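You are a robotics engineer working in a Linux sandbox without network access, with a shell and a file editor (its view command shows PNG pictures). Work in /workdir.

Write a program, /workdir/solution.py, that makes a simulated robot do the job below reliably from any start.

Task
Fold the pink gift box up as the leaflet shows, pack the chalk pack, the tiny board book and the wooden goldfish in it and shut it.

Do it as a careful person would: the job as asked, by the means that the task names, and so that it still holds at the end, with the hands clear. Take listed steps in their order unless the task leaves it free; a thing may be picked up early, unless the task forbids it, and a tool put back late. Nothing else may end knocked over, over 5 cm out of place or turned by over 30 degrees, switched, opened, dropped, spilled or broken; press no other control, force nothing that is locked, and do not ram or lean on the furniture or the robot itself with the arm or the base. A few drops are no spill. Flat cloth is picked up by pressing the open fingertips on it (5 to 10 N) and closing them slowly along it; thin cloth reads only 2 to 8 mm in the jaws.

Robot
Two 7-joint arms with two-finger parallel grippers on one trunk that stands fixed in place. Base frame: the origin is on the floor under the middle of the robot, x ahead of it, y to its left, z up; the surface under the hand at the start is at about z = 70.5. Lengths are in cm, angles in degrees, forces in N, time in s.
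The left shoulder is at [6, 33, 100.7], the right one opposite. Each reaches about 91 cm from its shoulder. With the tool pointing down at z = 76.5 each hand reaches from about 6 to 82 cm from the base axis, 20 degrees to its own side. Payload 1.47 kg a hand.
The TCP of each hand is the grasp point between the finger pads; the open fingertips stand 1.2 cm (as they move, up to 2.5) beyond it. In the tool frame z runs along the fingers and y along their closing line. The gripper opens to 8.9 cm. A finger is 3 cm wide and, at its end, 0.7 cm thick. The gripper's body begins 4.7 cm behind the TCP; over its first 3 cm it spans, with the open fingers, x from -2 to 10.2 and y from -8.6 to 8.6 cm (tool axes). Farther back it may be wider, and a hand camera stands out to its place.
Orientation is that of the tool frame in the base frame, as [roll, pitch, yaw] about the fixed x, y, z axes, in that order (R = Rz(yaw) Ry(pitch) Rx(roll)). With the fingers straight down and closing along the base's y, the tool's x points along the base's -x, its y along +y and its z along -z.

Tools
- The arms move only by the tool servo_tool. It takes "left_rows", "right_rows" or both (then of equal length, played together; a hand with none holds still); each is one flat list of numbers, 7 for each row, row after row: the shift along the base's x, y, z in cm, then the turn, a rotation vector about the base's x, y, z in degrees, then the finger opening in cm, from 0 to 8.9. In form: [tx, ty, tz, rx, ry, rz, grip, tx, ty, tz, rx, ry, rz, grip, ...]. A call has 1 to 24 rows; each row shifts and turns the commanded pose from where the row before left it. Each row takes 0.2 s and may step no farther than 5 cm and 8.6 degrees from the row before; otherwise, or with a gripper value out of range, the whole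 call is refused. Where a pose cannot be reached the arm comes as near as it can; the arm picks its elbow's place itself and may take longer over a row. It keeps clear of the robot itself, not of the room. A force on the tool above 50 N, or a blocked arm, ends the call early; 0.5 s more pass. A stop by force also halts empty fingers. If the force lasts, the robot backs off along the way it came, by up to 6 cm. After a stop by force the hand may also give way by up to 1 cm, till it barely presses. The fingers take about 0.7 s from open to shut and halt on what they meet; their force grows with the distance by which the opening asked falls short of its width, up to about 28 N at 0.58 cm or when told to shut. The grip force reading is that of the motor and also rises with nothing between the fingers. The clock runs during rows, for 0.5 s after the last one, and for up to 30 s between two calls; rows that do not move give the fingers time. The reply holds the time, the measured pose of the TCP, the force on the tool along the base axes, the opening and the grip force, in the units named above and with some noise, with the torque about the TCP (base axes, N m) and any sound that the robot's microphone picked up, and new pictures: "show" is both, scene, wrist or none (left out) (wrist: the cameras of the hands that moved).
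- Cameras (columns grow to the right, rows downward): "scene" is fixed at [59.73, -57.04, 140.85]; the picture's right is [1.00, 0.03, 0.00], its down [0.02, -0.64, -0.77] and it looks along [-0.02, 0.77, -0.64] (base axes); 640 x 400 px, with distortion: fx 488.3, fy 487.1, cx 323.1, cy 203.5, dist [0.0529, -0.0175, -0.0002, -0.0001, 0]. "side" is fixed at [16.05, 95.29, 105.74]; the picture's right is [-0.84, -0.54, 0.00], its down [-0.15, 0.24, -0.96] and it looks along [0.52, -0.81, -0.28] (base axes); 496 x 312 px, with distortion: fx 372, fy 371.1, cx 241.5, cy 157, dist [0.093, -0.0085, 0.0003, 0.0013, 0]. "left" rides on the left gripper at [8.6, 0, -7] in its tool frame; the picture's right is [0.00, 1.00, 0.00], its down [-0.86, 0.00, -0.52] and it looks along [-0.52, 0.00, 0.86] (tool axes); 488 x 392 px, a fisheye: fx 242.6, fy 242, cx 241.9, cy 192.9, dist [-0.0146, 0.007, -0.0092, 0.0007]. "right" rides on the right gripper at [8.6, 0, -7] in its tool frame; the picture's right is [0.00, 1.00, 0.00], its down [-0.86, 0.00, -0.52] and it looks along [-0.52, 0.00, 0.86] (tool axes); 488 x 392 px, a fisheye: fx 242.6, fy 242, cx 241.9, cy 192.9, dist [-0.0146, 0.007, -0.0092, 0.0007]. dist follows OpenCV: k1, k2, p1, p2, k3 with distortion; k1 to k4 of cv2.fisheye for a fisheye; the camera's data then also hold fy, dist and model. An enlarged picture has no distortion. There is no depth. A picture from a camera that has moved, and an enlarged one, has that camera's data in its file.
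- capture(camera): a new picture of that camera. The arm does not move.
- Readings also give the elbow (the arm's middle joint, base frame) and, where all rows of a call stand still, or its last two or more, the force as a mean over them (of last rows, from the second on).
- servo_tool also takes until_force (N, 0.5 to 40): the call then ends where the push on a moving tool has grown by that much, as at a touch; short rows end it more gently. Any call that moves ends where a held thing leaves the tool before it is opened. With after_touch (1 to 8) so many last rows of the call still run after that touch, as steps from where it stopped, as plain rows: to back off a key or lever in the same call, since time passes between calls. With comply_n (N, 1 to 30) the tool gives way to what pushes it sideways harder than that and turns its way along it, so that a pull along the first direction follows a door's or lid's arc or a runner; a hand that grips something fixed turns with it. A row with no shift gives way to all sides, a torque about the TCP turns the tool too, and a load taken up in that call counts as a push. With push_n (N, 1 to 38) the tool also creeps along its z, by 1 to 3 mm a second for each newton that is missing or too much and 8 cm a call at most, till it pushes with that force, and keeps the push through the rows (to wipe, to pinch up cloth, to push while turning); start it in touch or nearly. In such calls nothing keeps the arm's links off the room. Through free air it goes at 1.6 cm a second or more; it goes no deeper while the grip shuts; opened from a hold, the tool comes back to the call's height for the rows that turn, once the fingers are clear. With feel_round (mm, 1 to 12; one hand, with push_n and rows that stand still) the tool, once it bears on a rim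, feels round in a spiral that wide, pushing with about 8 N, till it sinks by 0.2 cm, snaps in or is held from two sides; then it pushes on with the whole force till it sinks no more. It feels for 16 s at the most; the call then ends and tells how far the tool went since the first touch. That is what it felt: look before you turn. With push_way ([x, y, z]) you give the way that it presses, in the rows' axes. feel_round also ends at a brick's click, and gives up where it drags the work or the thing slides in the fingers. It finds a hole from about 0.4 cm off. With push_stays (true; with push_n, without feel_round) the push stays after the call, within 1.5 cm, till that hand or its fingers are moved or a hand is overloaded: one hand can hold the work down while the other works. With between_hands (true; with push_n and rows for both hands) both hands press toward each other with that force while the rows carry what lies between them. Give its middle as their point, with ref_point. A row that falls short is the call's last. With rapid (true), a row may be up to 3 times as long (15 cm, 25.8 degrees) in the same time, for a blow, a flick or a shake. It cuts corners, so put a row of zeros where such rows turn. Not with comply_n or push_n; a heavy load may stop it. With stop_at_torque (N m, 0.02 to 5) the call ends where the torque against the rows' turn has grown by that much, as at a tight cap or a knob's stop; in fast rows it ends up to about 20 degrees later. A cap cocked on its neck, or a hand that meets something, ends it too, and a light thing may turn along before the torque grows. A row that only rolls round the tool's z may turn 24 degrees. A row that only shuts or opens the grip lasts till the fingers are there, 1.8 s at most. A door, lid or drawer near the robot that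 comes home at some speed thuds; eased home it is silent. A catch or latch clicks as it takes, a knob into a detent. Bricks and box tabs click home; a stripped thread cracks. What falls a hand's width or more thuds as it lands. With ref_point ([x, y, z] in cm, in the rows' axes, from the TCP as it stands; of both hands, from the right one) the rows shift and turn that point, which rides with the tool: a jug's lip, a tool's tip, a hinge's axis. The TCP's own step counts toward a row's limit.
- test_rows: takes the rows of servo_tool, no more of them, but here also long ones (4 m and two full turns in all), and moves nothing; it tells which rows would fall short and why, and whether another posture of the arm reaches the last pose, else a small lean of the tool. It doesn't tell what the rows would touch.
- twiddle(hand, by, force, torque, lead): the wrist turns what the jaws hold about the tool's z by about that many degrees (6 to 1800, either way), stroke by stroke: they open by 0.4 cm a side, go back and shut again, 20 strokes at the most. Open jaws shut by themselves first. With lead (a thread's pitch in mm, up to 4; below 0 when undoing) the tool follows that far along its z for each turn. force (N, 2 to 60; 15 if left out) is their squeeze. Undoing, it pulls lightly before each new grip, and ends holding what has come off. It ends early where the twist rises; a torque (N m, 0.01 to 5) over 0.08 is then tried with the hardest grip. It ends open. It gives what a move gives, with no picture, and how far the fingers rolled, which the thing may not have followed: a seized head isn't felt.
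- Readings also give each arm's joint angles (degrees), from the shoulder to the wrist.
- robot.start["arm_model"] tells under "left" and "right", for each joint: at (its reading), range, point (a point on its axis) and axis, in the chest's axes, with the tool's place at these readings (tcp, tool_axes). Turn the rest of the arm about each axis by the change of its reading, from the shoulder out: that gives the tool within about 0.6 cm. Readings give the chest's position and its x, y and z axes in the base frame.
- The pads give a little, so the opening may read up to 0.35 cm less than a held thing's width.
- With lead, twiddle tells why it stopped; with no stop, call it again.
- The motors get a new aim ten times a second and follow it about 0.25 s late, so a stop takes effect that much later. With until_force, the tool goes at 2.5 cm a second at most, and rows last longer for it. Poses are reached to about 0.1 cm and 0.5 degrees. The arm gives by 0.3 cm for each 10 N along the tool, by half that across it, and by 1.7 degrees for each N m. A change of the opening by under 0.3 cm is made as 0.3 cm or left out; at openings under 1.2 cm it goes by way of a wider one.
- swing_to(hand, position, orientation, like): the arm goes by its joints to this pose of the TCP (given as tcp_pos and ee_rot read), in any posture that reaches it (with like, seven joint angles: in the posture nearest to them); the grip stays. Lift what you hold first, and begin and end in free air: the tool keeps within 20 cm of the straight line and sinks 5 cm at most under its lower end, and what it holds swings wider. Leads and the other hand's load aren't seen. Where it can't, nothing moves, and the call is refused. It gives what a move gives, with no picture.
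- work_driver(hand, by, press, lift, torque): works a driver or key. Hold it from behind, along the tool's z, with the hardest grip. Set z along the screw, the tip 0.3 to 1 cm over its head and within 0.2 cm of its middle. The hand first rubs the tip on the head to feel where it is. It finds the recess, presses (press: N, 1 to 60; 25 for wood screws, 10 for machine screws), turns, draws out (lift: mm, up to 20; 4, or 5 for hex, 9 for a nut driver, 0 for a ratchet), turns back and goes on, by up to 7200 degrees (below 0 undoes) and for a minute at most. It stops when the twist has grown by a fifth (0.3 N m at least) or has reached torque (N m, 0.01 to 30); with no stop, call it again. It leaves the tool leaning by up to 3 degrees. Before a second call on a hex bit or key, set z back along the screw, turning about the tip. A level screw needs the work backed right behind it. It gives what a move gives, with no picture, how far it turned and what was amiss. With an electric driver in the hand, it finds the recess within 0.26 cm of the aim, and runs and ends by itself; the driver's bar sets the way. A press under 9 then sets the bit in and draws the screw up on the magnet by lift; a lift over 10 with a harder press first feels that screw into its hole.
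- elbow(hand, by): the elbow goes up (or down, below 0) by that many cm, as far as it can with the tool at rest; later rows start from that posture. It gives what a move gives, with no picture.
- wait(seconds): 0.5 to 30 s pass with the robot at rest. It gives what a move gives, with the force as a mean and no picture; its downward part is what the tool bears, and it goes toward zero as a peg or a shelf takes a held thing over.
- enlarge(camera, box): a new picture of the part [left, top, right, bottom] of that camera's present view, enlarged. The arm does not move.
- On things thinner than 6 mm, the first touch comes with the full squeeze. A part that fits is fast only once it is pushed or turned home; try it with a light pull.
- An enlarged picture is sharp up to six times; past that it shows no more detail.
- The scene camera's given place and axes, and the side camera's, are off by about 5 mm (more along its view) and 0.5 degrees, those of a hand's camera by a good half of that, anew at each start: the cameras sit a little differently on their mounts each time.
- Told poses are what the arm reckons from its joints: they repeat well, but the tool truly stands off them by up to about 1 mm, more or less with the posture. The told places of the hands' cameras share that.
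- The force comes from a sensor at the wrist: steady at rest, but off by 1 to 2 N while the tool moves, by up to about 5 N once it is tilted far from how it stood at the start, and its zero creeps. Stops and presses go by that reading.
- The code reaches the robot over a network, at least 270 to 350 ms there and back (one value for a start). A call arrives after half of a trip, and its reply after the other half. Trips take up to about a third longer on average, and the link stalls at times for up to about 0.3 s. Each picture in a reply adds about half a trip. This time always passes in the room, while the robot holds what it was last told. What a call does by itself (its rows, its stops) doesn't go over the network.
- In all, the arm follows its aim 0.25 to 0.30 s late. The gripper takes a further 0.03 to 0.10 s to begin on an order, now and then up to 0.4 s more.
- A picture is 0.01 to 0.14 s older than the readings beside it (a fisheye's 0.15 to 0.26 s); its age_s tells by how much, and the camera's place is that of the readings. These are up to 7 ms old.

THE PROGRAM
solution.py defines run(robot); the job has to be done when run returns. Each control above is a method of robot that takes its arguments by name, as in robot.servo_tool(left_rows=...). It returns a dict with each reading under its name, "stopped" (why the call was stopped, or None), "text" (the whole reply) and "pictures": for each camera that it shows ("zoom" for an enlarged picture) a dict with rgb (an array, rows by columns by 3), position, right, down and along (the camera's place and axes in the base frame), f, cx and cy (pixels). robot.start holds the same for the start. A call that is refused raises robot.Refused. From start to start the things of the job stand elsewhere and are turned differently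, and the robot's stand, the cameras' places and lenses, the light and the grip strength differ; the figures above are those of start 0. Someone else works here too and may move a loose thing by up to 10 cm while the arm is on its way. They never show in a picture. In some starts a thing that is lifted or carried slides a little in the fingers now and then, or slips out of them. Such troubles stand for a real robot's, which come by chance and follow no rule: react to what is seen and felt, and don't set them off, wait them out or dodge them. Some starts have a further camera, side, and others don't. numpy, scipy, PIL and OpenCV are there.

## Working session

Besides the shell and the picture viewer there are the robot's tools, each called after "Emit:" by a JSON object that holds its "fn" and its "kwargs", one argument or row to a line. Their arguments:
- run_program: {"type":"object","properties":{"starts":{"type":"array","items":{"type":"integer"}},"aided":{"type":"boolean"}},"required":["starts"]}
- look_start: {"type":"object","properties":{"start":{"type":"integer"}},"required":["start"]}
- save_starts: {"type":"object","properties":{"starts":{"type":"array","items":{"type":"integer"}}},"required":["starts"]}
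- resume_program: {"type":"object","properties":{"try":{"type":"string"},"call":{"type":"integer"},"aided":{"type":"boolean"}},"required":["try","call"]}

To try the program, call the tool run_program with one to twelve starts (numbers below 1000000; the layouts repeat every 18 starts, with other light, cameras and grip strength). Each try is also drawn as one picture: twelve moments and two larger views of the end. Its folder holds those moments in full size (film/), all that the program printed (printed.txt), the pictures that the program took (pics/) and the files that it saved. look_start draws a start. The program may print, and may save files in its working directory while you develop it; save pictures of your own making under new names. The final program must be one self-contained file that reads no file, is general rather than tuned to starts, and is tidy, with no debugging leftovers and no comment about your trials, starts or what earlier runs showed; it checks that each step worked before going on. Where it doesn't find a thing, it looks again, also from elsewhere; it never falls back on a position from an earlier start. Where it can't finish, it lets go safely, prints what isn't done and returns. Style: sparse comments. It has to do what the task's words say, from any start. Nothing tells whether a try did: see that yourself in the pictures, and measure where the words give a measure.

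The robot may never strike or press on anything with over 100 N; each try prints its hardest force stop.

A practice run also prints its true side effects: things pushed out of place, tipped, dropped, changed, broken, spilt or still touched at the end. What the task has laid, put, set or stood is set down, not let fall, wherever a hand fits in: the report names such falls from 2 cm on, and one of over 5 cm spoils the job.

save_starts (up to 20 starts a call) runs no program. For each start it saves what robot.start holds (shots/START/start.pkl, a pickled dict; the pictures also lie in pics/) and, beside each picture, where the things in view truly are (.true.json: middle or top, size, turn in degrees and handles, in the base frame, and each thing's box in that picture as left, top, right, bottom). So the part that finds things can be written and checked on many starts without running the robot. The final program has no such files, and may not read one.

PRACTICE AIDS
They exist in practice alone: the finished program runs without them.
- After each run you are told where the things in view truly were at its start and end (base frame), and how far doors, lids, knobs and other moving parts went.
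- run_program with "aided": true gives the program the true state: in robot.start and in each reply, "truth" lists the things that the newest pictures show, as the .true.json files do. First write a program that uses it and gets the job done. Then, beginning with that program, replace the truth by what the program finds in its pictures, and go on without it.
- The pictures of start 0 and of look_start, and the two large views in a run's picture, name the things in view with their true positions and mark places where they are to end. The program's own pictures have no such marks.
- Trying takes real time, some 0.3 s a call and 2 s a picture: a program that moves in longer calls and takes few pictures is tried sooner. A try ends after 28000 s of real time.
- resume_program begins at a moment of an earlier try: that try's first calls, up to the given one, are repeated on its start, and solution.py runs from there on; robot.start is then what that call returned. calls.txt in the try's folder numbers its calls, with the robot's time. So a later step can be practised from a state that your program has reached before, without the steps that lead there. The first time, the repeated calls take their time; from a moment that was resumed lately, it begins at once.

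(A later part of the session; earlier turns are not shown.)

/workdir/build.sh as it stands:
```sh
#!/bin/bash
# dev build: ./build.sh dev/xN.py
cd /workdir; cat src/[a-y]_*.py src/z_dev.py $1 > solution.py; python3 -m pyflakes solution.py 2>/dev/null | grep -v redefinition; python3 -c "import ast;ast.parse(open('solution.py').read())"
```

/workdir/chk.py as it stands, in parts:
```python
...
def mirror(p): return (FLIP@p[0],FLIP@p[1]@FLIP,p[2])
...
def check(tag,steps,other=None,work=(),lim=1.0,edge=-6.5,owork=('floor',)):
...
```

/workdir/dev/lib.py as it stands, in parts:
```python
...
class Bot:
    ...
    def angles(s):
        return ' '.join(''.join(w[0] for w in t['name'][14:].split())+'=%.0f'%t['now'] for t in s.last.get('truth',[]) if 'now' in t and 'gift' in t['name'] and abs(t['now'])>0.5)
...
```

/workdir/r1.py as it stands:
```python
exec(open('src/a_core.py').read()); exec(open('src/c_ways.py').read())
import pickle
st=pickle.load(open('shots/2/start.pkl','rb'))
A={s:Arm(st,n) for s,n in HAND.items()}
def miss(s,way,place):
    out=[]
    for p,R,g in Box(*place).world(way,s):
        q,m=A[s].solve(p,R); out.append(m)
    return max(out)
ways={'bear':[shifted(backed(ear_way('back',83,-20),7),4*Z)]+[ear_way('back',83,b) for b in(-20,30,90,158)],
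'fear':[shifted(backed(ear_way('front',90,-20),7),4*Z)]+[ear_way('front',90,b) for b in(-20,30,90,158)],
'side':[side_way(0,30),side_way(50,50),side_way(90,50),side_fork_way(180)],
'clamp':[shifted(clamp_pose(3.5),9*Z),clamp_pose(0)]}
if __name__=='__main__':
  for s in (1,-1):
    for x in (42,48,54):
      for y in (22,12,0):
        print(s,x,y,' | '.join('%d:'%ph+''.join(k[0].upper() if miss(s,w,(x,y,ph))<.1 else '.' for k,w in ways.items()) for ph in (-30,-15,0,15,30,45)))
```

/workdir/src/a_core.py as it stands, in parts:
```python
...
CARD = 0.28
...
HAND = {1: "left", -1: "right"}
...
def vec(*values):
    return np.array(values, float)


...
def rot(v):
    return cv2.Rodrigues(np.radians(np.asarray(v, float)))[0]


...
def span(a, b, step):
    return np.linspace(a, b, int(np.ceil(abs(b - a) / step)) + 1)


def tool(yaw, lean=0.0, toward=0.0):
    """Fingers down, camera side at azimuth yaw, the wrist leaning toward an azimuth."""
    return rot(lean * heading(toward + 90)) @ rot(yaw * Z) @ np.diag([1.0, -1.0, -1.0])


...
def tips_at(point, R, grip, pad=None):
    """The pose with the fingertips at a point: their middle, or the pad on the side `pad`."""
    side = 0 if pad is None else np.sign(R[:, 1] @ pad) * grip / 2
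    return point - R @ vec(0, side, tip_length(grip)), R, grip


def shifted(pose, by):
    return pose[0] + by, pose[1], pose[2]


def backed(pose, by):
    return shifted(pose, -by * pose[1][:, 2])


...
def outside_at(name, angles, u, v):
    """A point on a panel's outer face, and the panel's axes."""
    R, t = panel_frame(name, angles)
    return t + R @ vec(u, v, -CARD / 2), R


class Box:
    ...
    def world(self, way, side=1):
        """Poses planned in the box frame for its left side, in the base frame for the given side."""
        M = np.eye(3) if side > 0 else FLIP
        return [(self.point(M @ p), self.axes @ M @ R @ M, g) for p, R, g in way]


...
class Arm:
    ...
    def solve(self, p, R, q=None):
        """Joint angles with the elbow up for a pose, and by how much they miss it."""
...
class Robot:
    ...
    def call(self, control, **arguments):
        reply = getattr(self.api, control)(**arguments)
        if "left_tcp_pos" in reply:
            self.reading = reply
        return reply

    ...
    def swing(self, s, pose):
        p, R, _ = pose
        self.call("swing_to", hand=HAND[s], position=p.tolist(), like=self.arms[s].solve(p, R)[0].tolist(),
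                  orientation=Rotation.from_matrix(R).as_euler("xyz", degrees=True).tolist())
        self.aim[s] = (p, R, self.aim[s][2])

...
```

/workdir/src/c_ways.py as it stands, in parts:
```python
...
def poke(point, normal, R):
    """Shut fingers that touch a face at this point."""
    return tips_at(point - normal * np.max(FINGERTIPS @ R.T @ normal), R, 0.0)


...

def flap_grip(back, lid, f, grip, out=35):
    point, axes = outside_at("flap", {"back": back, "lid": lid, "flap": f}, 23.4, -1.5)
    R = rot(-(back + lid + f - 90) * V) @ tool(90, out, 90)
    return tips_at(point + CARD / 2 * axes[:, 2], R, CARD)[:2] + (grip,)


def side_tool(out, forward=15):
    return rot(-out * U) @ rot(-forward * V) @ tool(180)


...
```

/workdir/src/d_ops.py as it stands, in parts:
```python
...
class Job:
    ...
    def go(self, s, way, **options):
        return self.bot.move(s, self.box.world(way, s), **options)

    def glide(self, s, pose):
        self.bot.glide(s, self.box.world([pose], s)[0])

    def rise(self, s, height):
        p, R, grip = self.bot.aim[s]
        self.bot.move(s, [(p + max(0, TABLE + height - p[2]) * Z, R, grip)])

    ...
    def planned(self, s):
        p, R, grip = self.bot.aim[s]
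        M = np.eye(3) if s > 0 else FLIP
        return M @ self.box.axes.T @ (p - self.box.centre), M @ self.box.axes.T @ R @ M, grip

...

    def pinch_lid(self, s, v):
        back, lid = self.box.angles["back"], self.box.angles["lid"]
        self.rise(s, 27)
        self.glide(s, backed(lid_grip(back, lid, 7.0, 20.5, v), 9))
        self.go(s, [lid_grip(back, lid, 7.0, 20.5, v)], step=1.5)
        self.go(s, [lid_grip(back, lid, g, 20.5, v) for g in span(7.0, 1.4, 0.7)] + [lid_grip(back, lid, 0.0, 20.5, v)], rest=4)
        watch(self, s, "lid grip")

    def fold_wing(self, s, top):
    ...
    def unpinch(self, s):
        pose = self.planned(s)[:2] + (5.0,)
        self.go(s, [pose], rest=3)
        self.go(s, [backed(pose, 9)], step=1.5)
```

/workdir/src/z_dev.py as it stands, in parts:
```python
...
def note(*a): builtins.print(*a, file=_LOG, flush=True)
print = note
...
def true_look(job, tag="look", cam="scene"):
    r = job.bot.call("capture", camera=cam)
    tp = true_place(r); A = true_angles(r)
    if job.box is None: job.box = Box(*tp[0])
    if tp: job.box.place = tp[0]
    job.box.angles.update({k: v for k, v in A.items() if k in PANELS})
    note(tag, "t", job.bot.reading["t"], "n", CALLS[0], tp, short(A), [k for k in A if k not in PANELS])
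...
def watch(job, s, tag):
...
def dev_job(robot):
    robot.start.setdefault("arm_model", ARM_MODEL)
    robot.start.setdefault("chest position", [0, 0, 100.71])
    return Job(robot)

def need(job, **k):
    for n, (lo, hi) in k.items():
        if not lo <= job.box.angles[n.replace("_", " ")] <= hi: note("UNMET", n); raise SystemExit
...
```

View /workdir/v/a.png

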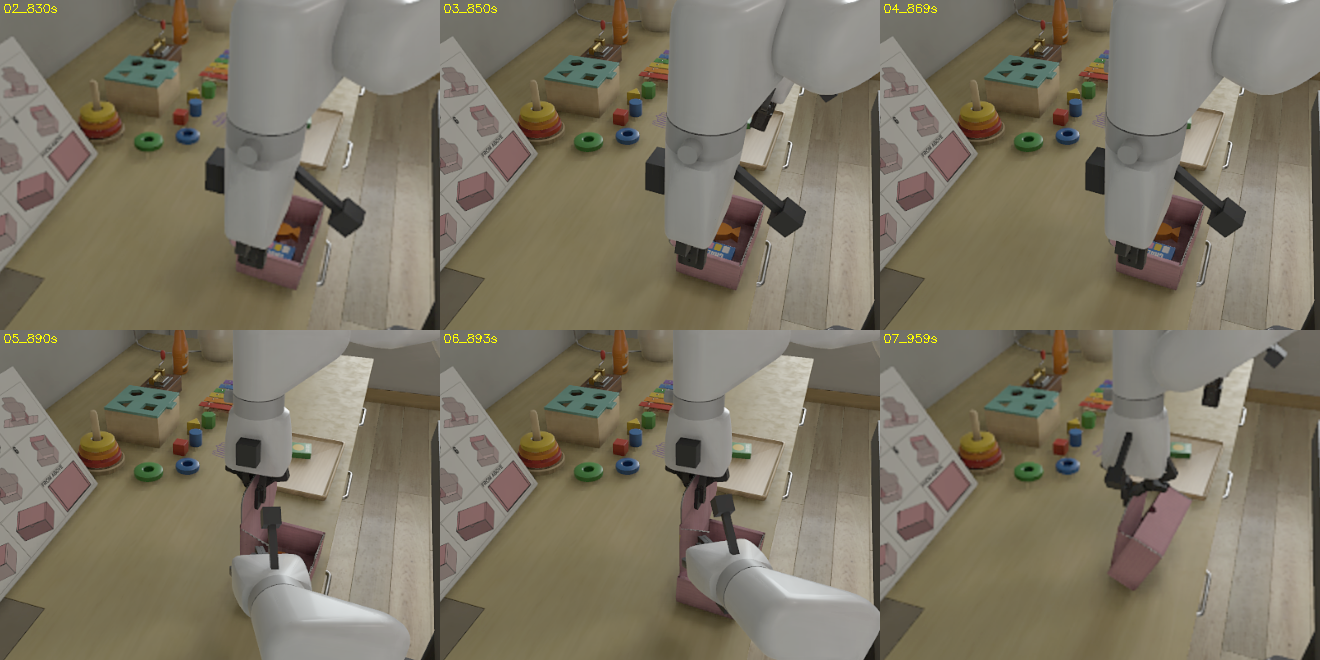

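```bash
cd /workdir; python3 - <<'E'
s=open('src/d_ops.py').read()
s=s.replace("20.5, v)","20.5, 3.0, 30)").replace("def pinch_lid(self, s, v)","def pinch_lid(self, s)")
s+='''
    def bend_flap(self, s):
        """Takes the flap alone and turns it about its crease."""
        back, lid = self.box.angles["back"], self.box.angles["lid"]
        self.go(s, [flap_grip(back, lid, 0, 3.0)], step=1)
        self.go(s, [flap_grip(back, lid, 0, g) for g in span(3.0, 1.4, 0.5)] + [flap_grip(back, lid, 0, 0.0)], rest=4)
        watch(self, s, "flap grip")
        for lo, hi in ((0, 25), (25, 50), (50, 75), (75, 100)):
            self.go(s, [shifted(flap_grip(back, lid, f, 0.0), -0.2 * min(1, f / 10) * Z) for f in span(lo, hi, 5)], turn=4, rest=2)
            watch(self, s, "flap %d" % hi)
        self.bot.call("wait", seconds=5)
        self.go(s, [flap_grip(back, lid, f, 0.0) for f in span(100, 55, 5)], turn=5)
        watch(self, s, "eased")
        self.unpinch(s)
'''
open('src/d_ops.py','w').write(s)
E
cat > dev/x8.py <<'E'
@guarded
def run(robot):
    job = dev_job(robot); bot = job.bot
    true_look(job); job.box.angles.update(back=89, lid=-2)
    job.pinch_lid(-1)
    job.fold_wing(1, 160); true_look(job, "LWING", "left")
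    job.glide(1, tips_at(vec(-2, 28, 20), tool(90, 30, 90), 7)); watch(job, 1, "park")
    job.unpinch(-1); job.glide(-1, tips_at(vec(0, 26, 24), tool(90, 30, 90), 0)); watch(job, 1, "park")
    job.pinch_lid(1)
    job.fold_wing(-1, 160); true_look(job, "RWING", "right")
    job.glide(-1, tips_at(vec(-2, 28, 20), tool(90, 30, 90), 7)); true_look(job, "WINGS", "right")
    job.go(1, [job.planned(1)[:2] + (3.0,)], rest=3)
    job.bend_flap(1); true_look(job, "FLAP", "right"); note(bot.reading["left_joint angles"])
E
./build.sh dev/x8.py
```

```text
(no output)
```

Emit:
{"fn": "resume_program", "kwargs": {
  "try": "043_start2",
  "call": 411,
  "aided": true
}}

```text
start 2: the program ran to its end; ended at 1026 s after 71 calls; force stops 0; side effects: none; picture: runs/045_start2/film.png
truly, at the start (base frame, cm): pink gift box middle [50.4, 26.2, 70.6], turned -85.0 degrees; chalk pack middle [53.6, -12.2, 71.9], turned -98.0 degrees; pink gift box inside top [50.8, 26.3, 70.8], turned -85.0 degrees; tiny board book middle [48.6, -22.7, 71.9], turned -81.0 degrees; wooden goldfish middle [44.8, -11.4, 71.9], turned -85.0 degrees; pink gift box right outer wall middle [51.3, 14.5, 70.6], turned to -0.0 degrees (shut 90.0, open 0.0); pink gift box front wall middle [42.1, 25.6, 70.6], turned to 0.0 degrees (shut 90.0, open 0.0); pink gift box right front ear middle [43.1, 14.7, 70.6], turned to -0.0 degrees (shut 90.0, open 0.0); pink gift box right wall top middle [51.6, 11.3, 70.6], turned to 0.0 degrees (shut 90.0, open 0.0); pink gift box back wall middle [58.7, 26.9, 70.6], turned to -0.0 degrees (shut 90.0, open 0.0); pink gift box right back ear middle [59.4, 16.0, 70.6], turned to 0.0 degrees (shut 90.0, open 0.0); pink gift box right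 inner wall middle [51.8, 8.1, 70.6], turned to 0.0 degrees (shut 90.0, open 0.0); wooden play tray middle [48.8, -18.2, 71.2], turned -93.0 degrees; pink gift box left outer wall middle [49.4, 37.9, 70.6], turned to -0.0 degrees (shut 90.0, open 0.0); pink gift box left front ear middle [41.4, 36.4, 70.6], turned to -0.0 degrees (shut 90.0, open 0.0); pink gift box left back ear middle [57.6, 37.7, 70.6], turned to 0.0 degrees (shut 90.0, open 0.0)
truly, at the end (base frame, cm): pink gift box middle [48.7, 22.3, 70.6], turned -94.0 degrees; chalk pack middle [48.7, 25.1, 71.6], turned -4.0 degrees; pink gift box inside top [49.1, 22.2, 70.8], turned -94.0 degrees; tiny board book middle [48.6, -22.7, 71.9], turned -81.0 degrees; wooden goldfish middle [48.2, 19.0, 71.6], turned 2.0 degrees; pink gift box tuck flap middle [50.9, 22.1, 88.8], turned to 31.6 degrees (shut 90.0, open 0.0); pink gift box left lid wing middle [51.7, 29.7, 81.4], turned to 92.4 degrees (shut 90.0, open 0.0); pink gift box lid middle [53.3, 21.9, 81.6], turned to 6.8 degrees (shut 90.0, open 0.0); pink gift box left wall top middle [49.3, 30.8, 76.4], turned to 93.6 degrees (shut 90.0, open 0.0); pink gift box front wall middle [43.3, 22.6, 73.5], turned to 89.7 degrees (shut 90.0, open 0.0); pink gift box right lid wing middle [50.7, 13.7, 81.4], turned to 70.4 degrees (shut 90.0, open 0.0); pink gift box left front ear middle [46.3, 31.0, 73.4], turned to 89.5 degrees (shut 90.0, open 0.0); pink gift box left inner wall middle [49.3, 30.4, 73.6], turned to 85.7 degrees (shut 90.0, open 0.0); pink gift box left outer wall middle [49.4, 31.1, 73.6], turned to 89.5 degrees (shut 90.0, open 0.0); pink gift box left back ear middle [52.3, 30.5, 73.4], turned to 89.5 degrees (shut 90.0, open 0.0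); pink gift box right wall top middle [48.1, 13.8, 76.4], turned to 92.3 degrees (shut 90.0, open 0.0)
truly, parts that move: pink gift box right outer wall turns from 90 (shut) to 0 (open) degrees: -0 at the start, -0 to 89.5 on the way, 89.5 at the end; pink gift box front wall turns from 90 (shut) to 0 (open) degrees: 0 at the start, 0 to 89.7 on the way, 89.7 at the end; pink gift box right front ear turns from 90 (shut) to 0 (open) degrees: -0 at the start, -0 to 89.5 on the way, 89.5 at the end; pink gift box right wall top turns from 90 (shut) to 0 (open) degrees: 0 at the start, 0 to 93.3 on the way, 92.3 at the end; pink gift box back wall turns from 90 (shut) to 0 (open) degrees: -0 at the start, -0 to 91.3 on the way, 91.3 at the end; pink gift box right back ear turns from 90 (shut) to 0 (open) degrees: 0 at the start, 0 to 89.5 on the way, 89.5 at the end; pink gift box right inner wall turns from 90 (shut) to 0 (open) degrees: 0 at the start, 0 to 89 on the way, 87 at the end; pink gift box left outer wall turns from 90 (shut) to 0 (open) degrees: -0 at the start, -0 to 89.5 on the way, 89.5 at the end
```

```bash
cd /workdir; ./lg
```

```text
== runs/045_start2
look t 849.9 n 1 (array([43.8 , 22.6 , -4.56]), 0, 70.6) back=89 front=90 lt=94 lid=-2 ri=89 ro=90 rt=90 []
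  lid grip   err [ 0.01 -0.15  0.13] [ 0. -0.  0.] F [-0.1 -0.7 -0.9] w 0.28 | back=89 front=90 lbe=90 lt=94 lid=-2 ri=89 ro=90 rt=90 | d [ 0.1  0.  -0.1] tilt 0 n 7
  wing 40    err [-0.    0.2   0.23] [-0.  0.  0.] F [ 2.6  0.8 -0.1] w 0.00 | back=90 lbe=90 lfe=90 li=86 lo=90 lt=94 lw=30 lid=-3 rt=90 | d [-0.2 -0.1  1.4] tilt 0 n 13
  wing 90    err [-0.    0.2   0.26] [-0.  0.  0.] F [1.2 1.6 0.2] w 0.00 | back=90 flap=1 lbe=90 lfe=90 li=86 lo=90 lt=94 lw=83 lid=-3 rt=90 | d [-0.1 -0.1  0.6] tilt 0 n 15
  wing 130   err [-0.06  0.13  0.25] [-0.  0.  0.] F [0.1 1.4 0.1] w 0.00 | back=90 lbe=90 lfe=90 li=86 lo=90 lt=94 lw=126 lid=-3 rt=90 | d [ 0.1 -0.1  0.5] tilt 0 n 17
  wing 160   err [-0.06  0.13  0.28] [-0.  0. -0.] F [-0.7  1.4  0.3] w 0.00 | back=90 lbe=90 lfe=90 li=86 lo=90 lt=94 lw=155 lid=-2 rt=90 | d [ 0.2  0.  -0.2] tilt 0 n 19
LWING t 912.9 n 23 (array([44.  , 22.6 , -4.56]), 0, 70.7) back=90 li=86 lo=90 lt=94 lw=92 lid=-2 ri=89 ro=90 rt=90 []
  park       err [-0.03  0.17  0.18] [-0. -0.  0.] F [-0.2 -0.1  0.1] w 6.99 | back=90 front=90 lt=94 lw=92 lid=-2 rfe=90 ri=89 ro=90 rt=90 | d [ 0.   0.  -0.5] tilt 0 n 26
  park       err [-0.04  0.12  0.17] [-0. -0.  0.] F [-0.4 -0.   0.4] w 6.99 | lbe=90 lfe=90 li=86 lo=90 lt=94 lw=92 ro=90 rt=90 | d [ 0.   0.  -0.1] tilt 0 n 30
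  lid grip   err [-0.1   0.27  0.11] [ 0. -0.  0.] F [-0.2  0.1  0.1] w 0.28 | back=90 lbe=90 lfe=90 li=86 lo=90 lt=94 lw=92 lid=-2 rt=90 | d [ 0.  0. -0.] tilt 0 n 35
  wing 40    err [ 0.22 -0.33  0.14] [ 0.  0. -0.] F [ 1.9 -2.6 -1. ] w 0.00 | back=90 lt=94 lw=92 lid=-3 rbe=90 rfe=90 ri=89 ro=90 rt=90 rw=28 | d [-0.2  0.2 -0.9] tilt 0 n 40
  wing 90    err [ 0.17 -0.32  0.06] [0. 0. 0.] F [ 1.  -2.5 -2.1] w 0.00 | back=90 flap=1 lbe=90 lt=94 lw=92 lid=-3 rfe=90 ri=89 ro=90 rt=90 rw=82 | d [-0.1  0.1 -0.6] tilt 0 n 42
  wing 130   err [ 0.15 -0.34  0.06] [-0. -0.  0.] F [-1.3 -1.7 -0.9] w 0.00 | back=90 front=90 lt=94 lw=92 lid=-2 rfe=90 ri=89 ro=90 rt=90 rw=125 | d [0.1 0.  0.2] tilt 0 n 44
   ! 45 ['right hand out of reach, approached as far as the arm can: row 3 (row 3: joint 1 at its end (1 is at the shoulder); short by 0.4 cm and 2.0 degrees)']
  wing 160   err [0. 0. 0.] [0. 0. 0.] F [-1.6 -1.7 -2.1] w 0.00 | back=90 front=90 lt=94 lw=92 lid=-2 rfe=90 ri=89 ro=90 rt=90 rw=131 | d [0.1 0.  0.5] tilt 0 n 46
   ! 48 ['right hand out of reach, approached as far as the arm can: row 1 (row 1: joint 1 at its end (1 is at the shoulder); short by 0.5 cm and 2.0 degrees)']
RWING t 977.3 n 50 (array([44.1 , 22.6 , -4.36]), 0, 70.7) back=90 lbe=90 li=86 lo=90 lt=94 lw=92 lid=-2 ro=90 rt=90 rw=78 []
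WINGS t 985.6 n 53 (array([44.  , 22.6 , -4.38]), 0, 70.7) back=90 lbe=90 lfe=90 li=86 lo=90 lt=94 lw=92 lid=-2 rt=90 rw=78 []
  flap grip  err [-0.06  0.19  0.06] [ 0. -0. -0.] F [-0.2 -0.2 -0. ] w 0.28 | back=90 lbe=90 li=86 lt=94 lw=92 lid=-2 rbe=90 ri=89 rt=90 rw=78 | d [0.1 0.  0.2] tilt 0 n 57
  flap 25    err [0.   0.11 0.09] [-0.  0.  0.] F [-0.2 -0.1  0.1] w 0.28 | back=90 flap=10 front=90 lbe=90 li=86 lt=94 lw=92 lid=12 ri=89 rt=90 rw=78 | d [ 2.8 -0.3  0.2] tilt 0 n 59
  flap 50    err [-0.06  0.07  0.05] [ 0.  0. -0.] F [-0.4 -0.2  0.4] w 0.32 | back=91 flap=14 front=90 lfe=90 li=86 lt=94 lw=92 lid=24 ri=89 rt=90 rw=78 | d [ 7.  -0.6  0.2] tilt 8 n 61
  flap 75    err [-0.02  0.13  0.17] [-0.  0.  0.] F [ 0.1 -0.   3.6] w 0.32 | back=91 flap=34 front=90 lfe=90 li=86 lt=94 lw=92 lid=25 ri=89 rt=91 rw=77 | d [ 8.5 -0.6  0.5] tilt 12 n 63
  flap 100   err [-0.04  0.09  0.19] [-0.  0. -0.] F [0.2 0.2 2.6] w 0.28 | back=91 flap=58 front=90 lfe=90 li=86 lt=94 lw=92 lid=25 rfe=90 rt=92 rw=75 | d [ 8.5 -0.7  0.2] tilt 12 n 65
  eased      err [-0.06  0.14 -0.01] [0. 0. 0.] F [ 0.3 -0.5  0.3] w 0.28 | back=91 flap=31 front=90 li=86 lo=90 lt=94 lw=92 lid=17 ri=87 rt=92 rw=70 | d [ 4.7 -0.3  0.2] tilt 3 n 68
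FLAP t 1025.1 n 71 (array([48.7 , 22.3 , -4.14]), 0, 70.6) flap=32 front=90 lbe=90 lfe=90 li=86 lo=90 lt=94 lw=92 lid=7 rt=92 rw=70 []
[-86.7, 3.4, 50.2, 158.6, -94.5, -56.6, 136.5]
```

```bash
cd /workdir; cat >> src/c_ways.py <<'E'


def side_grip(grip):
    return tips_at(vec(-2.4, 8.5, 3.6), side_tool(0, 22), 0.94)[:2] + (grip,)


def flap_fork(back, lid, down, gap, out=25):
    """The back finger behind the lid, the front one `gap` before it, their tips `down` under the flap's crease."""
    point, axes = outside_at("lid", {"back": back, "lid": lid}, 21.55 - down, -1.0)
    R = rot(-(back + lid - 90) * V) @ tool(90, out, 90)
    return tips_at(point - 0.25 * min(1, gap / 2) * axes[:, 2], R, gap, -axes[:, 2])
E
cat > c3.py <<'E'
exec(open('chk.py').read()); exec(open('r1.py').read().split('ways=')[0].split('\n',1)[1])
B={'front':90,'back':90,'lid':0,**{h+' '+k:90 for h in('left','right') for k in('front ear','back ear','outer','top','inner')}}
W={**B,'left wing':92,'right wing':92}
for g in(3,.94):
  check('flap side',[(f,flap_grip(90,0,f,.28),{**W,'flap':f}) for f in(0,30,60,90,105)],mirror(side_grip(g)),['flap'],lim=1.5,owork=('right outer','right inner','right top','right front ear','right back ear'))
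check('fork',[((d,g),flap_fork(90,0,d,g),{**W,'flap':f}) for d,g,f in((-5,4,55),(-2,4,60),(0,4,90),(3,4,130),(3.5,2,155),(3.5,.5,175))],mirror(side_grip(.94)),['flap','lid'],lim=1.5,owork=('right outer','right inner','right top','right front ear','right back ear'))
check('lid',[(l,flap_fork(90,l,3.5,.5),{**W,'flap':175,'lid':l}) for l in(0,20,40,50,60)],None,['flap','lid'],lim=1.5)
check('lid open',[(l,flap_fork(90,l,3.5,4),{**W,'flap':130,'lid':l}) for l in(0,20,30,40,50)],None,['flap','lid'],lim=1.5)
E
python3 c3.py; grep -n "joint" runs/045_start2/log.txt | head -3
```

```text
flap side | hands 2.2@105 | link/flap 0.1@30; other f+/front 0.2@0; f-/lid 0.7@105; f+/lid 1.0@105; other link/front 1.0@0; body/flap 1.3@60; other link/right outer 1.5@0; other link/right inner 1.5@0; other link/right top 1.5@0
flap side | hands 3.1@105 | link/flap 0.1@30; other f+/front 0.2@0; other f-/front 0.5@0; f-/lid 0.7@105; other link/right top 0.8@0; other link/right outer 0.9@0; other link/right inner 0.9@0; f+/lid 1.0@105; other link/front 1.0@0; body/flap 1.3@60; other link/right front ear 1.3@0
fork | hands 4.7@(3, 4) | link/lid 0.2@(3.5, 0.5); link/flap 0.2@(3.5, 0.5); other f+/front 0.2@(-5, 4); other f-/front 0.5@(-5, 4); other link/right top 0.8@(-5, 4); other link/right outer 0.9@(-5, 4); other link/right inner 0.9@(-5, 4); other link/front 1.0@(-5, 4); other link/right front ear 1.3@(-5, 4)
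lid  | link/lid 0.2@20; link/flap 0.2@20
lid open  | link/lid 0.2@30; link/flap 0.3@30
14:   ! 45 ['right hand out of reach, approached as far as the arm can: row 3 (row 3: joint 1 at its end (1 is at the shoulder); short by 0.4 cm and 2.0 degrees)']
16:   ! 48 ['right hand out of reach, approached as far as the arm can: row 1 (row 1: joint 1 at its end (1 is at the shoulder); short by 0.5 cm and 2.0 degrees)']
```

```bash
cd /workdir; python3 - <<'E'
s=open('src/c_ways.py').read()
s=s.replace("vec(-2.4, 8.5, 3.6)","vec(-2.0, 8.5, 3.9)")
open('src/c_ways.py','w').write(s)
s=open('src/a_core.py').read()
s=s.replace('''    def glide(self, s, pose):
        """A straight''','''    def joints(self, s):
        return vec(*self.reading[HAND[s] + "_joint angles"])

    def straighten(self, s):
        """Takes the arm back to its elbow-up posture if it has wandered off; only well clear of things."""
        natural, miss = self.arms[s].solve(*self.aim[s][:2])
        if miss < 0.1 and np.abs(natural - self.joints(s)).max() > 35:
            self.swing(s, self.aim[s])

    def glide(self, s, pose):
        """A straight''')
open('src/a_core.py','w').write(s)
s=open('src/d_ops.py').read()
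s+='''
    def park(self, s, yaw=90):
        self.glide(s, tips_at(vec(0, 27, 22), tool(yaw, 20, 90), self.bot.aim[s][2]))
        note("  park", s, self.bot.joints(s))
        self.bot.straighten(s)
        note("      ", s, self.bot.joints(s))

    def grip_side(self, s):
        self.glide(s, shifted(backed(side_grip(3.2), 6), 8 * V))
        self.go(s, [backed(side_grip(3.2), 6), side_grip(3.2)], step=1.5)
        self.go(s, [side_grip(g) for g in span(3.2, 1.4, 0.4)] + [side_grip(0.3)], rest=4)
        watch(self, s, "side grip")

    def release_side(self, s):
        self.go(s, [side_grip(3.2)], rest=3)
        self.go(s, [backed(side_grip(3.2), 6), shifted(backed(side_grip(3.2), 6), 10 * V)], step=1.5)

    def crease_flap(self, s):
        back, lid = self.box.angles["back"], self.box.angles["lid"]
        self.glide(s, flap_fork(back, lid, -7, 4.0))
        for down in (-2, 0, 1.7, 3.4):
            self.go(s, [flap_fork(back, lid, down, 4.0)], step=0.5, rest=2)
            watch(self, s, "down %d" % down)
        for lo, hi in ((4, 2.5), (2.5, 1.3), (1.3, 0)):
            self.go(s, [flap_fork(back, lid, 3.4, g) for g in span(lo, hi, 0.4)], rest=3)
            watch(self, s, "gap %.1f" % hi)
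        self.bot.call("wait", seconds=10)
'''
s=s.replace("shifted(flap_grip(back, lid, f, 0.0), -0.2 * min(1, f / 10) * Z)","flap_grip(back, lid, f, 0.0)")
open('src/d_ops.py','w').write(s)
E
cat > dev/x8.py <<'E'
@guarded
def run(robot):
    job = dev_job(robot); bot = job.bot
    true_look(job); job.box.angles.update(back=90, lid=-2)
    job.park(-1)
    job.fold_wing(-1, 160); true_look(job, "RWING", "right")
    job.park(-1, 180); job.grip_side(-1); true_look(job, "WINGS")
    job.go(1, [job.planned(1)[:2] + (3.0,)], rest=3)
    job.bend_flap(1); true_look(job, "FLAP", "left"); note(bot.reading["left_joint angles"]); need(job, flap=(40, 75))
    job.crease_flap(1)
    job.release_side(-1); job.park(-1, 180)
    back, lid = 90, job.box.angles["lid"]
    for lo, hi in ((lid, 20), (20, 40), (40, 58)):
        job.go(1, [flap_fork(back, l, 3.4, 0) for l in span(lo, hi, 4)], turn=4, rest=2); watch(job, 1, "lid %d" % hi)
    bot.call("wait", seconds=5)
    job.go(1, [flap_fork(back, l, 3.4, 0) for l in span(58, 35, 4)], turn=4, rest=2); watch(job, 1, "lid 35")
    job.go(1, [flap_fork(back, 35, 3.4, g) for g in span(0, 4.5, 0.5)], rest=2); watch(job, 1, "open")
    job.go(1, [flap_fork(back, 35, -7, 4.5)], step=1); true_look(job, "CREASED", "left"); true_look(job, "CREASED", "right")
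E
./build.sh dev/x8.py
```

```text
(no output)
```

Emit:
{"fn": "resume_program", "kwargs": {
  "try": "045_start2",
  "call": 446,
  "aided": true
}}

```text
start 2: the program ran to its end; ended at 1101 s after 77 calls; force stops 0; side effects: none; picture: runs/046_start2/film.png
truly, at the start (base frame, cm): pink gift box middle [50.4, 26.2, 70.6], turned -85.0 degrees; chalk pack middle [53.6, -12.2, 71.9], turned -98.0 degrees; pink gift box inside top [50.8, 26.3, 70.8], turned -85.0 degrees; tiny board book middle [48.6, -22.7, 71.9], turned -81.0 degrees; wooden goldfish middle [44.8, -11.4, 71.9], turned -85.0 degrees; pink gift box right outer wall middle [51.3, 14.5, 70.6], turned to -0.0 degrees (shut 90.0, open 0.0); pink gift box front wall middle [42.1, 25.6, 70.6], turned to 0.0 degrees (shut 90.0, open 0.0); pink gift box right front ear middle [43.1, 14.7, 70.6], turned to -0.0 degrees (shut 90.0, open 0.0); pink gift box right wall top middle [51.6, 11.3, 70.6], turned to 0.0 degrees (shut 90.0, open 0.0); pink gift box back wall middle [58.7, 26.9, 70.6], turned to -0.0 degrees (shut 90.0, open 0.0); pink gift box right back ear middle [59.4, 16.0, 70.6], turned to 0.0 degrees (shut 90.0, open 0.0); pink gift box right inner wall middle [51.8, 8.1, 70.6], turned to 0.0 degrees (shut 90.0, open 0.0); wooden play tray middle [48.8, -18.2, 71.2], turned -93.0 degrees; pink gift box left outer wall middle [49.4, 37.9, 70.6], turned to -0.0 degrees (shut 90.0, open 0.0); pink gift box left front ear middle [41.4, 36.4, 70.6], turned to -0.0 degrees (shut 90.0, open 0.0); pink gift box left back ear middle [57.6, 37.7, 70.6], turned to 0.0 degrees (shut 90.0, open 0.0)
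truly, at the end (base frame, cm): pink gift box middle [46.1, 21.2, 70.6], turned -94.0 degrees; chalk pack middle [47.0, 24.0, 71.6], turned -3.0 degrees; pink gift box inside top [46.5, 21.2, 70.8], turned -94.0 degrees; tiny board book middle [48.6, -22.7, 71.9], turned -81.0 degrees; wooden goldfish middle [46.7, 18.0, 71.6], turned 3.0 degrees; pink gift box tuck flap middle [49.0, 21.0, 88.2], turned to 58.0 degrees (shut 90.0, open 0.0); pink gift box left lid wing middle [49.7, 28.6, 81.7], turned to 92.3 degrees (shut 90.0, open 0.0); pink gift box lid middle [51.4, 20.9, 81.7], turned to 2.7 degrees (shut 90.0, open 0.0); pink gift box right lid wing middle [48.8, 13.4, 81.7], turned to 92.1 degrees (shut 90.0, open 0.0); pink gift box front wall middle [40.7, 21.6, 73.5], turned to 89.7 degrees (shut 90.0, open 0.0); pink gift box left wall top middle [46.7, 29.7, 76.4], turned to 93.6 degrees (shut 90.0, open 0.0); pink gift box right wall top middle [45.6, 12.7, 76.5], turned to 89.1 degrees (shut 90.0, open 0.0); pink gift box left front ear middle [43.6, 29.9, 73.4], turned to 89.5 degrees (shut 90.0, open 0.0); pink gift box left inner wall middle [46.6, 29.3, 73.6], turned to 85.7 degrees (shut 90.0, open 0.0); pink gift box left outer wall middle [46.7, 30.1, 73.6], turned to 89.5 degrees (shut 90.0, open 0.0); pink gift box right inner wall middle [45.6, 13.1, 73.6], turned to 90.2 degrees (shut 90.0, open 0.0)
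truly, parts that move: pink gift box right outer wall turns from 90 (shut) to 0 (open) degrees: -0 at the start, -0 to 89.7 on the way, 89.5 at the end; pink gift box front wall turns from 90 (shut) to 0 (open) degrees: 0 at the start, 0 to 89.7 on the way, 89.7 at the end; pink gift box right front ear turns from 90 (shut) to 0 (open) degrees: -0 at the start, -0 to 89.5 on the way, 89.5 at the end; pink gift box right wall top turns from 90 (shut) to 0 (open) degrees: 0 at the start, 0 to 90.4 on the way, 89.1 at the end; pink gift box back wall turns from 90 (shut) to 0 (open) degrees: -0 at the start, -0 to 89.7 on the way, 89.5 at the end; pink gift box right back ear turns from 90 (shut) to 0 (open) degrees: 0 at the start, 0 to 89.5 on the way, 89.5 at the end; pink gift box right inner wall turns from 90 (shut) to 0 (open) degrees: 0 at the start, 0 to 90.2 on the way, 90.2 at the end; pink gift box left outer wall turns from 90 (shut) to 0 (open) degrees: -0 at the start, -0 to 89.5 on the way, 89.5 at the end
```

```bash
cd /workdir; ./lg
```

```text
== runs/046_start2
look t 940.1 n 1 (array([44.  , 22.6 , -4.56]), 0, 70.6) back=90 lbe=90 lfe=90 li=86 lo=90 lt=94 lw=92 lid=-2 rt=90 []
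  park -1 [ 78.2 -13.4 -44.8 135.3   9.8  42.3 121.3]
       -1 [ 32.3  -9.4  -0.1 134.6  22.5  44.6 112.1]
  wing 40    err [ 0.22 -0.19  0.12] [-0. -0. -0.] F [ 2.1 -2.1 -1.4] w 0.00 | back=90 lbe=90 li=86 lt=94 lw=92 lid=-3 ri=89 ro=90 rt=90 rw=31 | d [-0.2  0.1 -0.6] tilt 0 n 8
  wing 90    err [ 0.16 -0.16 -0.01] [-0.  0. -0.] F [ 0.9 -2.4 -2.2] w 0.00 | back=90 lbe=90 lt=94 lw=92 lid=-3 rbe=90 ri=89 ro=90 rt=90 rw=84 | d [-0.1  0.1 -0.2] tilt 0 n 10
  wing 130   err [ 0.18 -0.14  0.08] [-0.  0. -0.] F [-0.3 -2.4 -1.2] w 0.00 | back=90 front=90 lbe=90 lt=94 lw=92 lid=-2 ri=89 ro=90 rt=90 rw=127 | d [0.  0.1 0. ] tilt 0 n 12
  wing 160   err [ 0.03 -0.14  0.06] [-0.  0.  1.] F [-1.3 -1.6 -0.5] w 0.00 | back=90 front=90 lbe=90 lt=94 lw=92 lid=-2 ri=89 ro=90 rt=90 rw=155 | d [0.1 0.  0.2] tilt 0 n 14
RWING t 985.3 n 18 (array([44. , 22.6, -4.2]), 0, 70.7) back=90 lbe=90 li=86 lo=90 lt=94 lw=92 lid=-2 ro=90 rt=90 rw=92 []
  park -1 [  76.2  -12.9  -43.2  134.8    9.9   43.  -149.8]
       -1 [  31.7   -8.9    0.1  134.1   22.9   45.2 -158.9]
  side grip  err [ 0.04 -0.    0.01] [ 0.  0. -0.] F [-0.2 -0.4 -0.3] w 0.97 | back=90 front=90 lt=94 lw=92 lid=-2 rbe=90 ri=90 ro=90 rt=90 rw=92 | d [0.  0.  0.1] tilt 0 n 25
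WINGS t 1003.8 n 26 (array([44.  , 22.6 , -4.05]), 0, 70.7) back=90 front=90 lt=94 lw=92 lid=-2 rbe=90 ri=90 ro=90 rt=90 rw=92 []
  flap grip  err [ 0.07 -0.07 -0.08] [-0. -0. -0.] F [-0.2  0.1  0. ] w 0.28 | back=90 front=90 li=86 lw=92 lid=-3 rbe=90 ri=90 ro=90 rt=90 rw=92 | d [0. 0. 0.] tilt 0 n 30
  flap 25    err [-0.02 -0.12  0.02] [-0.  0. -0.] F [-1.8 -0.4 -0.1] w 0.32 | back=89 flap=23 front=90 lt=94 lw=92 rbe=90 ri=90 ro=90 rt=90 rw=92 | d [ 0.1  0.  -0.3] tilt 0 n 32
  flap 50    err [-0.   -0.09  0.03] [-0.  0. -0.] F [-1.4  1.   2.3] w 0.28 | back=89 flap=48 front=90 li=86 lt=94 lw=92 ri=90 ro=90 rt=90 rw=92 | d [0. 0. 0.] tilt 0 n 34
  flap 75    err [-0.02 -0.08  0.1 ] [-0. -0. -0.] F [-1.3  0.2  4.3] w 0.28 | back=89 flap=74 front=90 li=86 lt=94 lw=92 ri=90 ro=90 rt=90 rw=92 | d [0. 0. 0.] tilt 0 n 36
  flap 100   err [-0.05 -0.11  0.16] [-0. -0. -0.] F [-1.   0.4  3.7] w 0.28 | back=89 flap=99 front=90 li=86 lt=94 lw=92 ri=90 ro=90 rt=90 rw=92 | d [0. 0. 0.] tilt 0 n 38
  eased      err [-0.01 -0.08  0.07] [-0.  0. -0.] F [0.2 0.4 4.7] w 0.32 | back=89 flap=55 front=90 li=86 lt=94 lw=92 lid=-1 ri=90 ro=90 rt=90 rw=92 | d [ 0.   0.  -0.3] tilt 0 n 41
FLAP t 1044.2 n 44 (array([44.  , 22.6 , -4.04]), 0, 70.7) back=89 flap=54 front=90 li=86 lw=92 lid=-1 rfe=90 ri=90 ro=90 rt=90 rw=92 []
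[-101.0, 5.4, 64.7, 158.9, -95.0, -54.6, 136.1]
   ! 45 ['left hand out of reach, approached as far as the arm can: row 5 (row 5: joint 7 at its end (1 is at the shoulder); short by 0.6 cm and 4.0 degrees)']
   ! 46 ['left hand out of reach, approached as far as the arm can: row 1 (row 1: joint 7 at its end (1 is at the shoulder); short by 0.3 cm and 2.0 degrees)']
  down -2    err [0. 0. 0.] [0. 0. 0.] F [-0.2 -0.  -0.2] w 3.96 | back=89 flap=54 front=90 li=86 lw=92 lid=-1 rfe=90 ri=90 ro=90 rt=90 rw=92 | d [0.  0.1 0. ] tilt 0 n 47
   ! 48 ['left hand out of reach, approached as far as the arm can: row 1 (row 1: joint 6, 7 at its end (1 is at the shoulder); short by 0.4 cm and 2.0 degrees)']
  down 0     err [0. 0. 0.] [0. 0. 0.] F [-0.1 -0.5 -0.2] w 3.96 | back=89 flap=54 front=90 li=86 lw=92 lid=-1 rfe=90 ri=90 ro=90 rt=90 rw=92 | d [0.  0.1 0. ] tilt 0 n 49
   ! 50 ['left hand out of reach, approached as far as the arm can: row 1 (row 1: joint 6, 7 at its end (1 is at the shoulder); short by 0.5 cm and 2.0 degrees)']
  down 1     err [0. 0. 0.] [0. 0. 0.] F [ 0.1 -0.1 -0.1] w 3.96 | back=89 flap=54 front=90 li=86 lw=92 lid=-1 rfe=90 ri=90 ro=90 rt=90 rw=92 | d [0.  0.1 0. ] tilt 0 n 51
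   ! 52 ['left hand out of reach, approached as far as the arm can: row 1 (row 1: joint 6, 7 at its end (1 is at the shoulder); short by 0.5 cm and 1.0 degrees)']
  down 3     err [0. 0. 0.] [0. 0. 0.] F [ 0.1 -0.3 -0.2] w 3.96 | back=89 flap=54 front=90 li=86 lw=92 lid=-1 rfe=90 ri=90 ro=90 rt=90 rw=92 | d [0.  0.1 0. ] tilt 0 n 53
   ! 54 ['left hand out of reach, approached as far as the arm can: row 1 (row 1: joint 6, 7 at its end (1 is at the shoulder); short by 2.0 cm and 7.0 degrees)']
  gap 2.5    err [0. 0. 0.] [0. 0. 0.] F [ 0.  -0.2 -0.2] w 3.96 | back=89 flap=54 front=90 li=86 lw=92 lid=-1 rfe=90 ri=90 ro=90 rt=90 rw=92 | d [0.  0.1 0. ] tilt 0 n 55
   ! 56 ['left hand out of reach, approached as far as the arm can: row 1 (row 1: joint 6, 7 at its end (1 is at the shoulder); short by 2.1 cm and 7.0 degrees)']
  gap 1.3    err [0. 0. 0.] [0. 0. 0.] F [-0.1 -0.2 -0.1] w 2.48 | back=89 flap=54 front=90 li=86 lw=92 lid=-1 rfe=90 ri=90 ro=90 rt=90 rw=92 | d [0.  0.1 0. ] tilt 0 n 57
   ! 58 ['left hand out of reach, approached as far as the arm can: row 1 (row 1: joint 6, 7 at its end (1 is at the shoulder); short by 2.1 cm and 7.0 degrees)']
  gap 0.0    err [0. 0. 0.] [0. 0. 0.] F [-0.2 -0.2 -0.2] w 1.29 | back=89 flap=54 front=90 li=86 lw=92 lid=-1 rfe=90 ri=90 ro=90 rt=90 rw=92 | d [0.  0.1 0. ] tilt 0 n 59
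  park -1 [  28.4   -8.8    3.1  133.9   24.    45.6 -160.1]
       -1 [  28.4   -8.8    3.1  133.9   24.    45.6 -160.1]
   ! 64 ['left hand out of reach, approached as far as the arm can: row 1 (row 1: joint 6, 7 at its end (1 is at the shoulder); short by 1.2 cm and 4.0 degrees)']
  lid 20     err [0. 0. 0.] [0. 0. 0.] F [ 0.  -0.2 -0.3] w 0.00 | back=90 flap=54 front=90 lfe=90 li=86 lo=90 lt=94 lw=92 lid=-1 rt=89 rw=92 | d [ 0.   0.1 -0.3] tilt 0 n 65
   ! 66 ['left hand out of reach, approached as far as the arm can: row 1 (row 1: joint 6, 7 at its end (1 is at the shoulder); short by 2.0 cm and 3.0 degrees)']
  lid 40     err [0. 0. 0.] [0. 0. 0.] F [ 0.2 -0.3 -0.2] w 0.00 | back=90 flap=54 front=90 lbe=90 li=86 lo=90 lt=94 lw=92 lid=-1 rt=89 rw=92 | d [ 0.   0.1 -0.3] tilt 0 n 67
  lid 58     err [-0.06  0.02  0.03] [ 0. -0.  0.] F [ 0.3 -0.6 -0.6] w 0.00 | back=90 flap=58 front=90 lfe=90 li=86 lo=90 lt=94 lw=92 lid=3 rt=89 rw=92 | d [ 2.1 -1.4  0.2] tilt 0 n 69
  lid 35     err [-0.04  0.02  0.08] [-0. -0. -0.] F [-0.2 -0.3 -0.5] w 0.00 | back=90 flap=58 front=90 lfe=90 li=86 lo=90 lt=94 lw=92 lid=3 rt=89 rw=92 | d [ 2.1 -1.4  0.2] tilt 0 n 72
  open       err [-0.01  0.05 -0.  ] [ 0. -0. -0.] F [ 0.1 -0.4  0.1] w 4.49 | back=90 flap=58 front=90 lfe=90 li=86 lo=90 lt=94 lw=92 lid=3 rt=89 rw=92 | d [ 2.1 -1.4  0.2] tilt 0 n 74
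CREASED t 1100.2 n 76 (array([46.1 , 21.2 , -3.99]), 0, 70.6) flap=58 front=90 lfe=90 li=86 lo=90 lt=94 lw=92 lid=3 ri=90 rt=89 rw=92 []
CREASED t 1100.2 n 77 (array([46.1 , 21.2 , -3.99]), 0, 70.6) flap=58 front=90 lfe=90 li=86 lo=90 lt=94 lw=92 lid=3 ri=90 rt=89 rw=92 []
```

```bash
cd /workdir; python3 - <<'E'
s=open('src/c_ways.py').read()
a=s.index("def flap_grip"); b=s.index("def side_tool")
s=s[:a]+'''def flap_grip(back, lid, f, grip):
    """From the side, so that bending the flap only rolls the wrist."""
    point, axes = outside_at("flap", {"back": back, "lid": lid, "flap": f}, 25.5, 4.5)
    R = rot(-(back + lid + f - 90) * V) @ tool(-90, 82, 90)
    return tips_at(point + CARD / 2 * axes[:, 2], R, CARD)[:2] + (grip,)


'''+s[b:]
s+='''

def apex_way(lid, down=0.0):
    """The flat end of the shut fingers on the crease between lid and flap."""
    point, _ = outside_at("lid", {"back": 90, "lid": lid}, 21.55, 2.0)
    return tips_at(point + vec(np.interp(lid, [0, 60, 90], [-0.2, 0.3, 1.3]), 0, np.interp(lid, [0, 90], [0.15, 0]) - down), tool(180), 0.0)


def guide_pose(u):
    return poke(vec(u, 2.5, 7.8), U, tool(30, 48, 120))
'''
open('src/c_ways.py','w').write(s)
s=open('src/d_ops.py').read()
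a=s.index("    def bend_flap"); b=s.index("    def park")
s=s[:a]+'''    def bend_flap(self, s):
        """Takes the flap alone and turns it about its crease."""
        back, lid = self.box.angles["back"], self.box.angles["lid"]
        self.glide(s, backed(flap_grip(back, lid, 0, 6.0), 9))
        self.go(s, [flap_grip(back, lid, 0, 6.0)], step=1.5)
        self.go(s, [flap_grip(back, lid, 0, g) for g in span(6.0, 1.4, 0.6)] + [flap_grip(back, lid, 0, 0.0)], rest=4)
        watch(self, s, "flap grip")
        for lo, hi in ((0, 50), (50, 75), (75, 92)):
            self.go(s, [flap_grip(back, lid, f, 0.0) for f in span(lo, hi, 4)], turn=4, rest=2)
            watch(self, s, "flap %d" % hi)
        self.bot.call("wait", seconds=5)
        self.go(s, [flap_grip(back, lid, f, 0.0) for f in span(92, 48, 5)], turn=5)
        watch(self, s, "eased")
        self.go(s, [flap_grip(back, lid, 48, 2.0)], rest=3)
        self.go(s, [backed(flap_grip(back, lid, 48, 2.0), 9)], step=1.5)

'''+s[b:]
s=s.replace("        self.glide(s, flap_fork(back, lid, -7, 4.0))\n","        self.rise(s, 26)\n        self.glide(s, flap_fork(back, lid, -8, 4.0))\n")
open('src/d_ops.py','w').write(s)
E
cat > c3.py <<'E'
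exec(open('chk.py').read()); exec(open('r1.py').read().split('ways=')[0].split('\n',1)[1])
B={'front':90,'back':90,'lid':0,**{h+' '+k:90 for h in('left','right') for k in('front ear','back ear','outer','top','inner')}}
W={**B,'left wing':92,'right wing':92}
ow=('right outer','right inner','right top','right front ear','right back ear','front')
check('flap side',[(f,flap_grip(90,0,f,.28),{**W,'flap':f}) for f in(0,30,60,80,92)],None,['flap'],lim=1.2,owork=ow)
check('flap open',[(f,flap_grip(90,0,f,g),{**W,'flap':f}) for f,g in((0,6),(48,2))],None,['flap'],lim=1.2,owork=ow)
check('tuck',[(l,apex_way(l),{**W,'flap':109,'lid':l}) for l in(56,62,68)],mirror(guide_pose(-4.35)),['flap','lid'],lim=1.5,owork=('flap',))
for f in (0,92): print(A[1].solve(*Box(44,22,-4).world([flap_grip(90,0,f,.28)])[0][:2]))
E
python3 c3.py
cat > dev/x8.py <<'E'
@guarded
def run(robot):
    job = dev_job(robot); bot = job.bot
    true_look(job); job.box.angles.update(back=90, lid=-2)
    job.unpinch(1); job.park(1, 0)
    job.bend_flap(1); true_look(job, "FLAP", "left"); note(bot.reading["left_joint angles"]); need(job, flap=(40, 75))
    job.crease_flap(1)
    job.release_side(-1); job.park(-1, 30)
    back, lid = 90, job.box.angles["lid"]
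    job.go(1, [flap_fork(back, l, 3.4, 0) for l in span(lid, 30, 4)], turn=4, rest=2); watch(job, 1, "lid 30")
    job.go(1, [flap_fork(back, l, 3.4, 0) for l in span(30, 10, 4)], turn=4, rest=2); watch(job, 1, "lid 10")
    job.go(1, [flap_fork(back, 10, 3.4, g) for g in span(0, 4.5, 0.5)], rest=2); watch(job, 1, "open")
    job.go(1, [flap_fork(back, 10, -7, 4.5)], step=1); true_look(job, "CREASED", "left"); true_look(job, "CREASED", "right"); note(bot.reading["left_joint angles"])
E
./build.sh dev/x8.py
```

```text
flap side  | f+/left wing 0.2@92; link/left wing 1.0@92
flap open  | 
tuck | hands 1.7@68 | other f-/lid 0.6@68; other f+/lid 1.1@68; other f+/front 1.4@56
(array([-2.50343050e+01,  2.94860016e+01,  5.27792714e-02,  1.13635211e+02,
        6.16296536e+01,  1.00164475e+02, -1.47757648e+02]), np.float64(2.070699743072155e-06))
(array([ -80.39933079,   50.0648982 ,   53.31813172,  126.88739448,
         41.74260951,   72.42644352, -174.        ]), np.float64(32.1860358943068))
```

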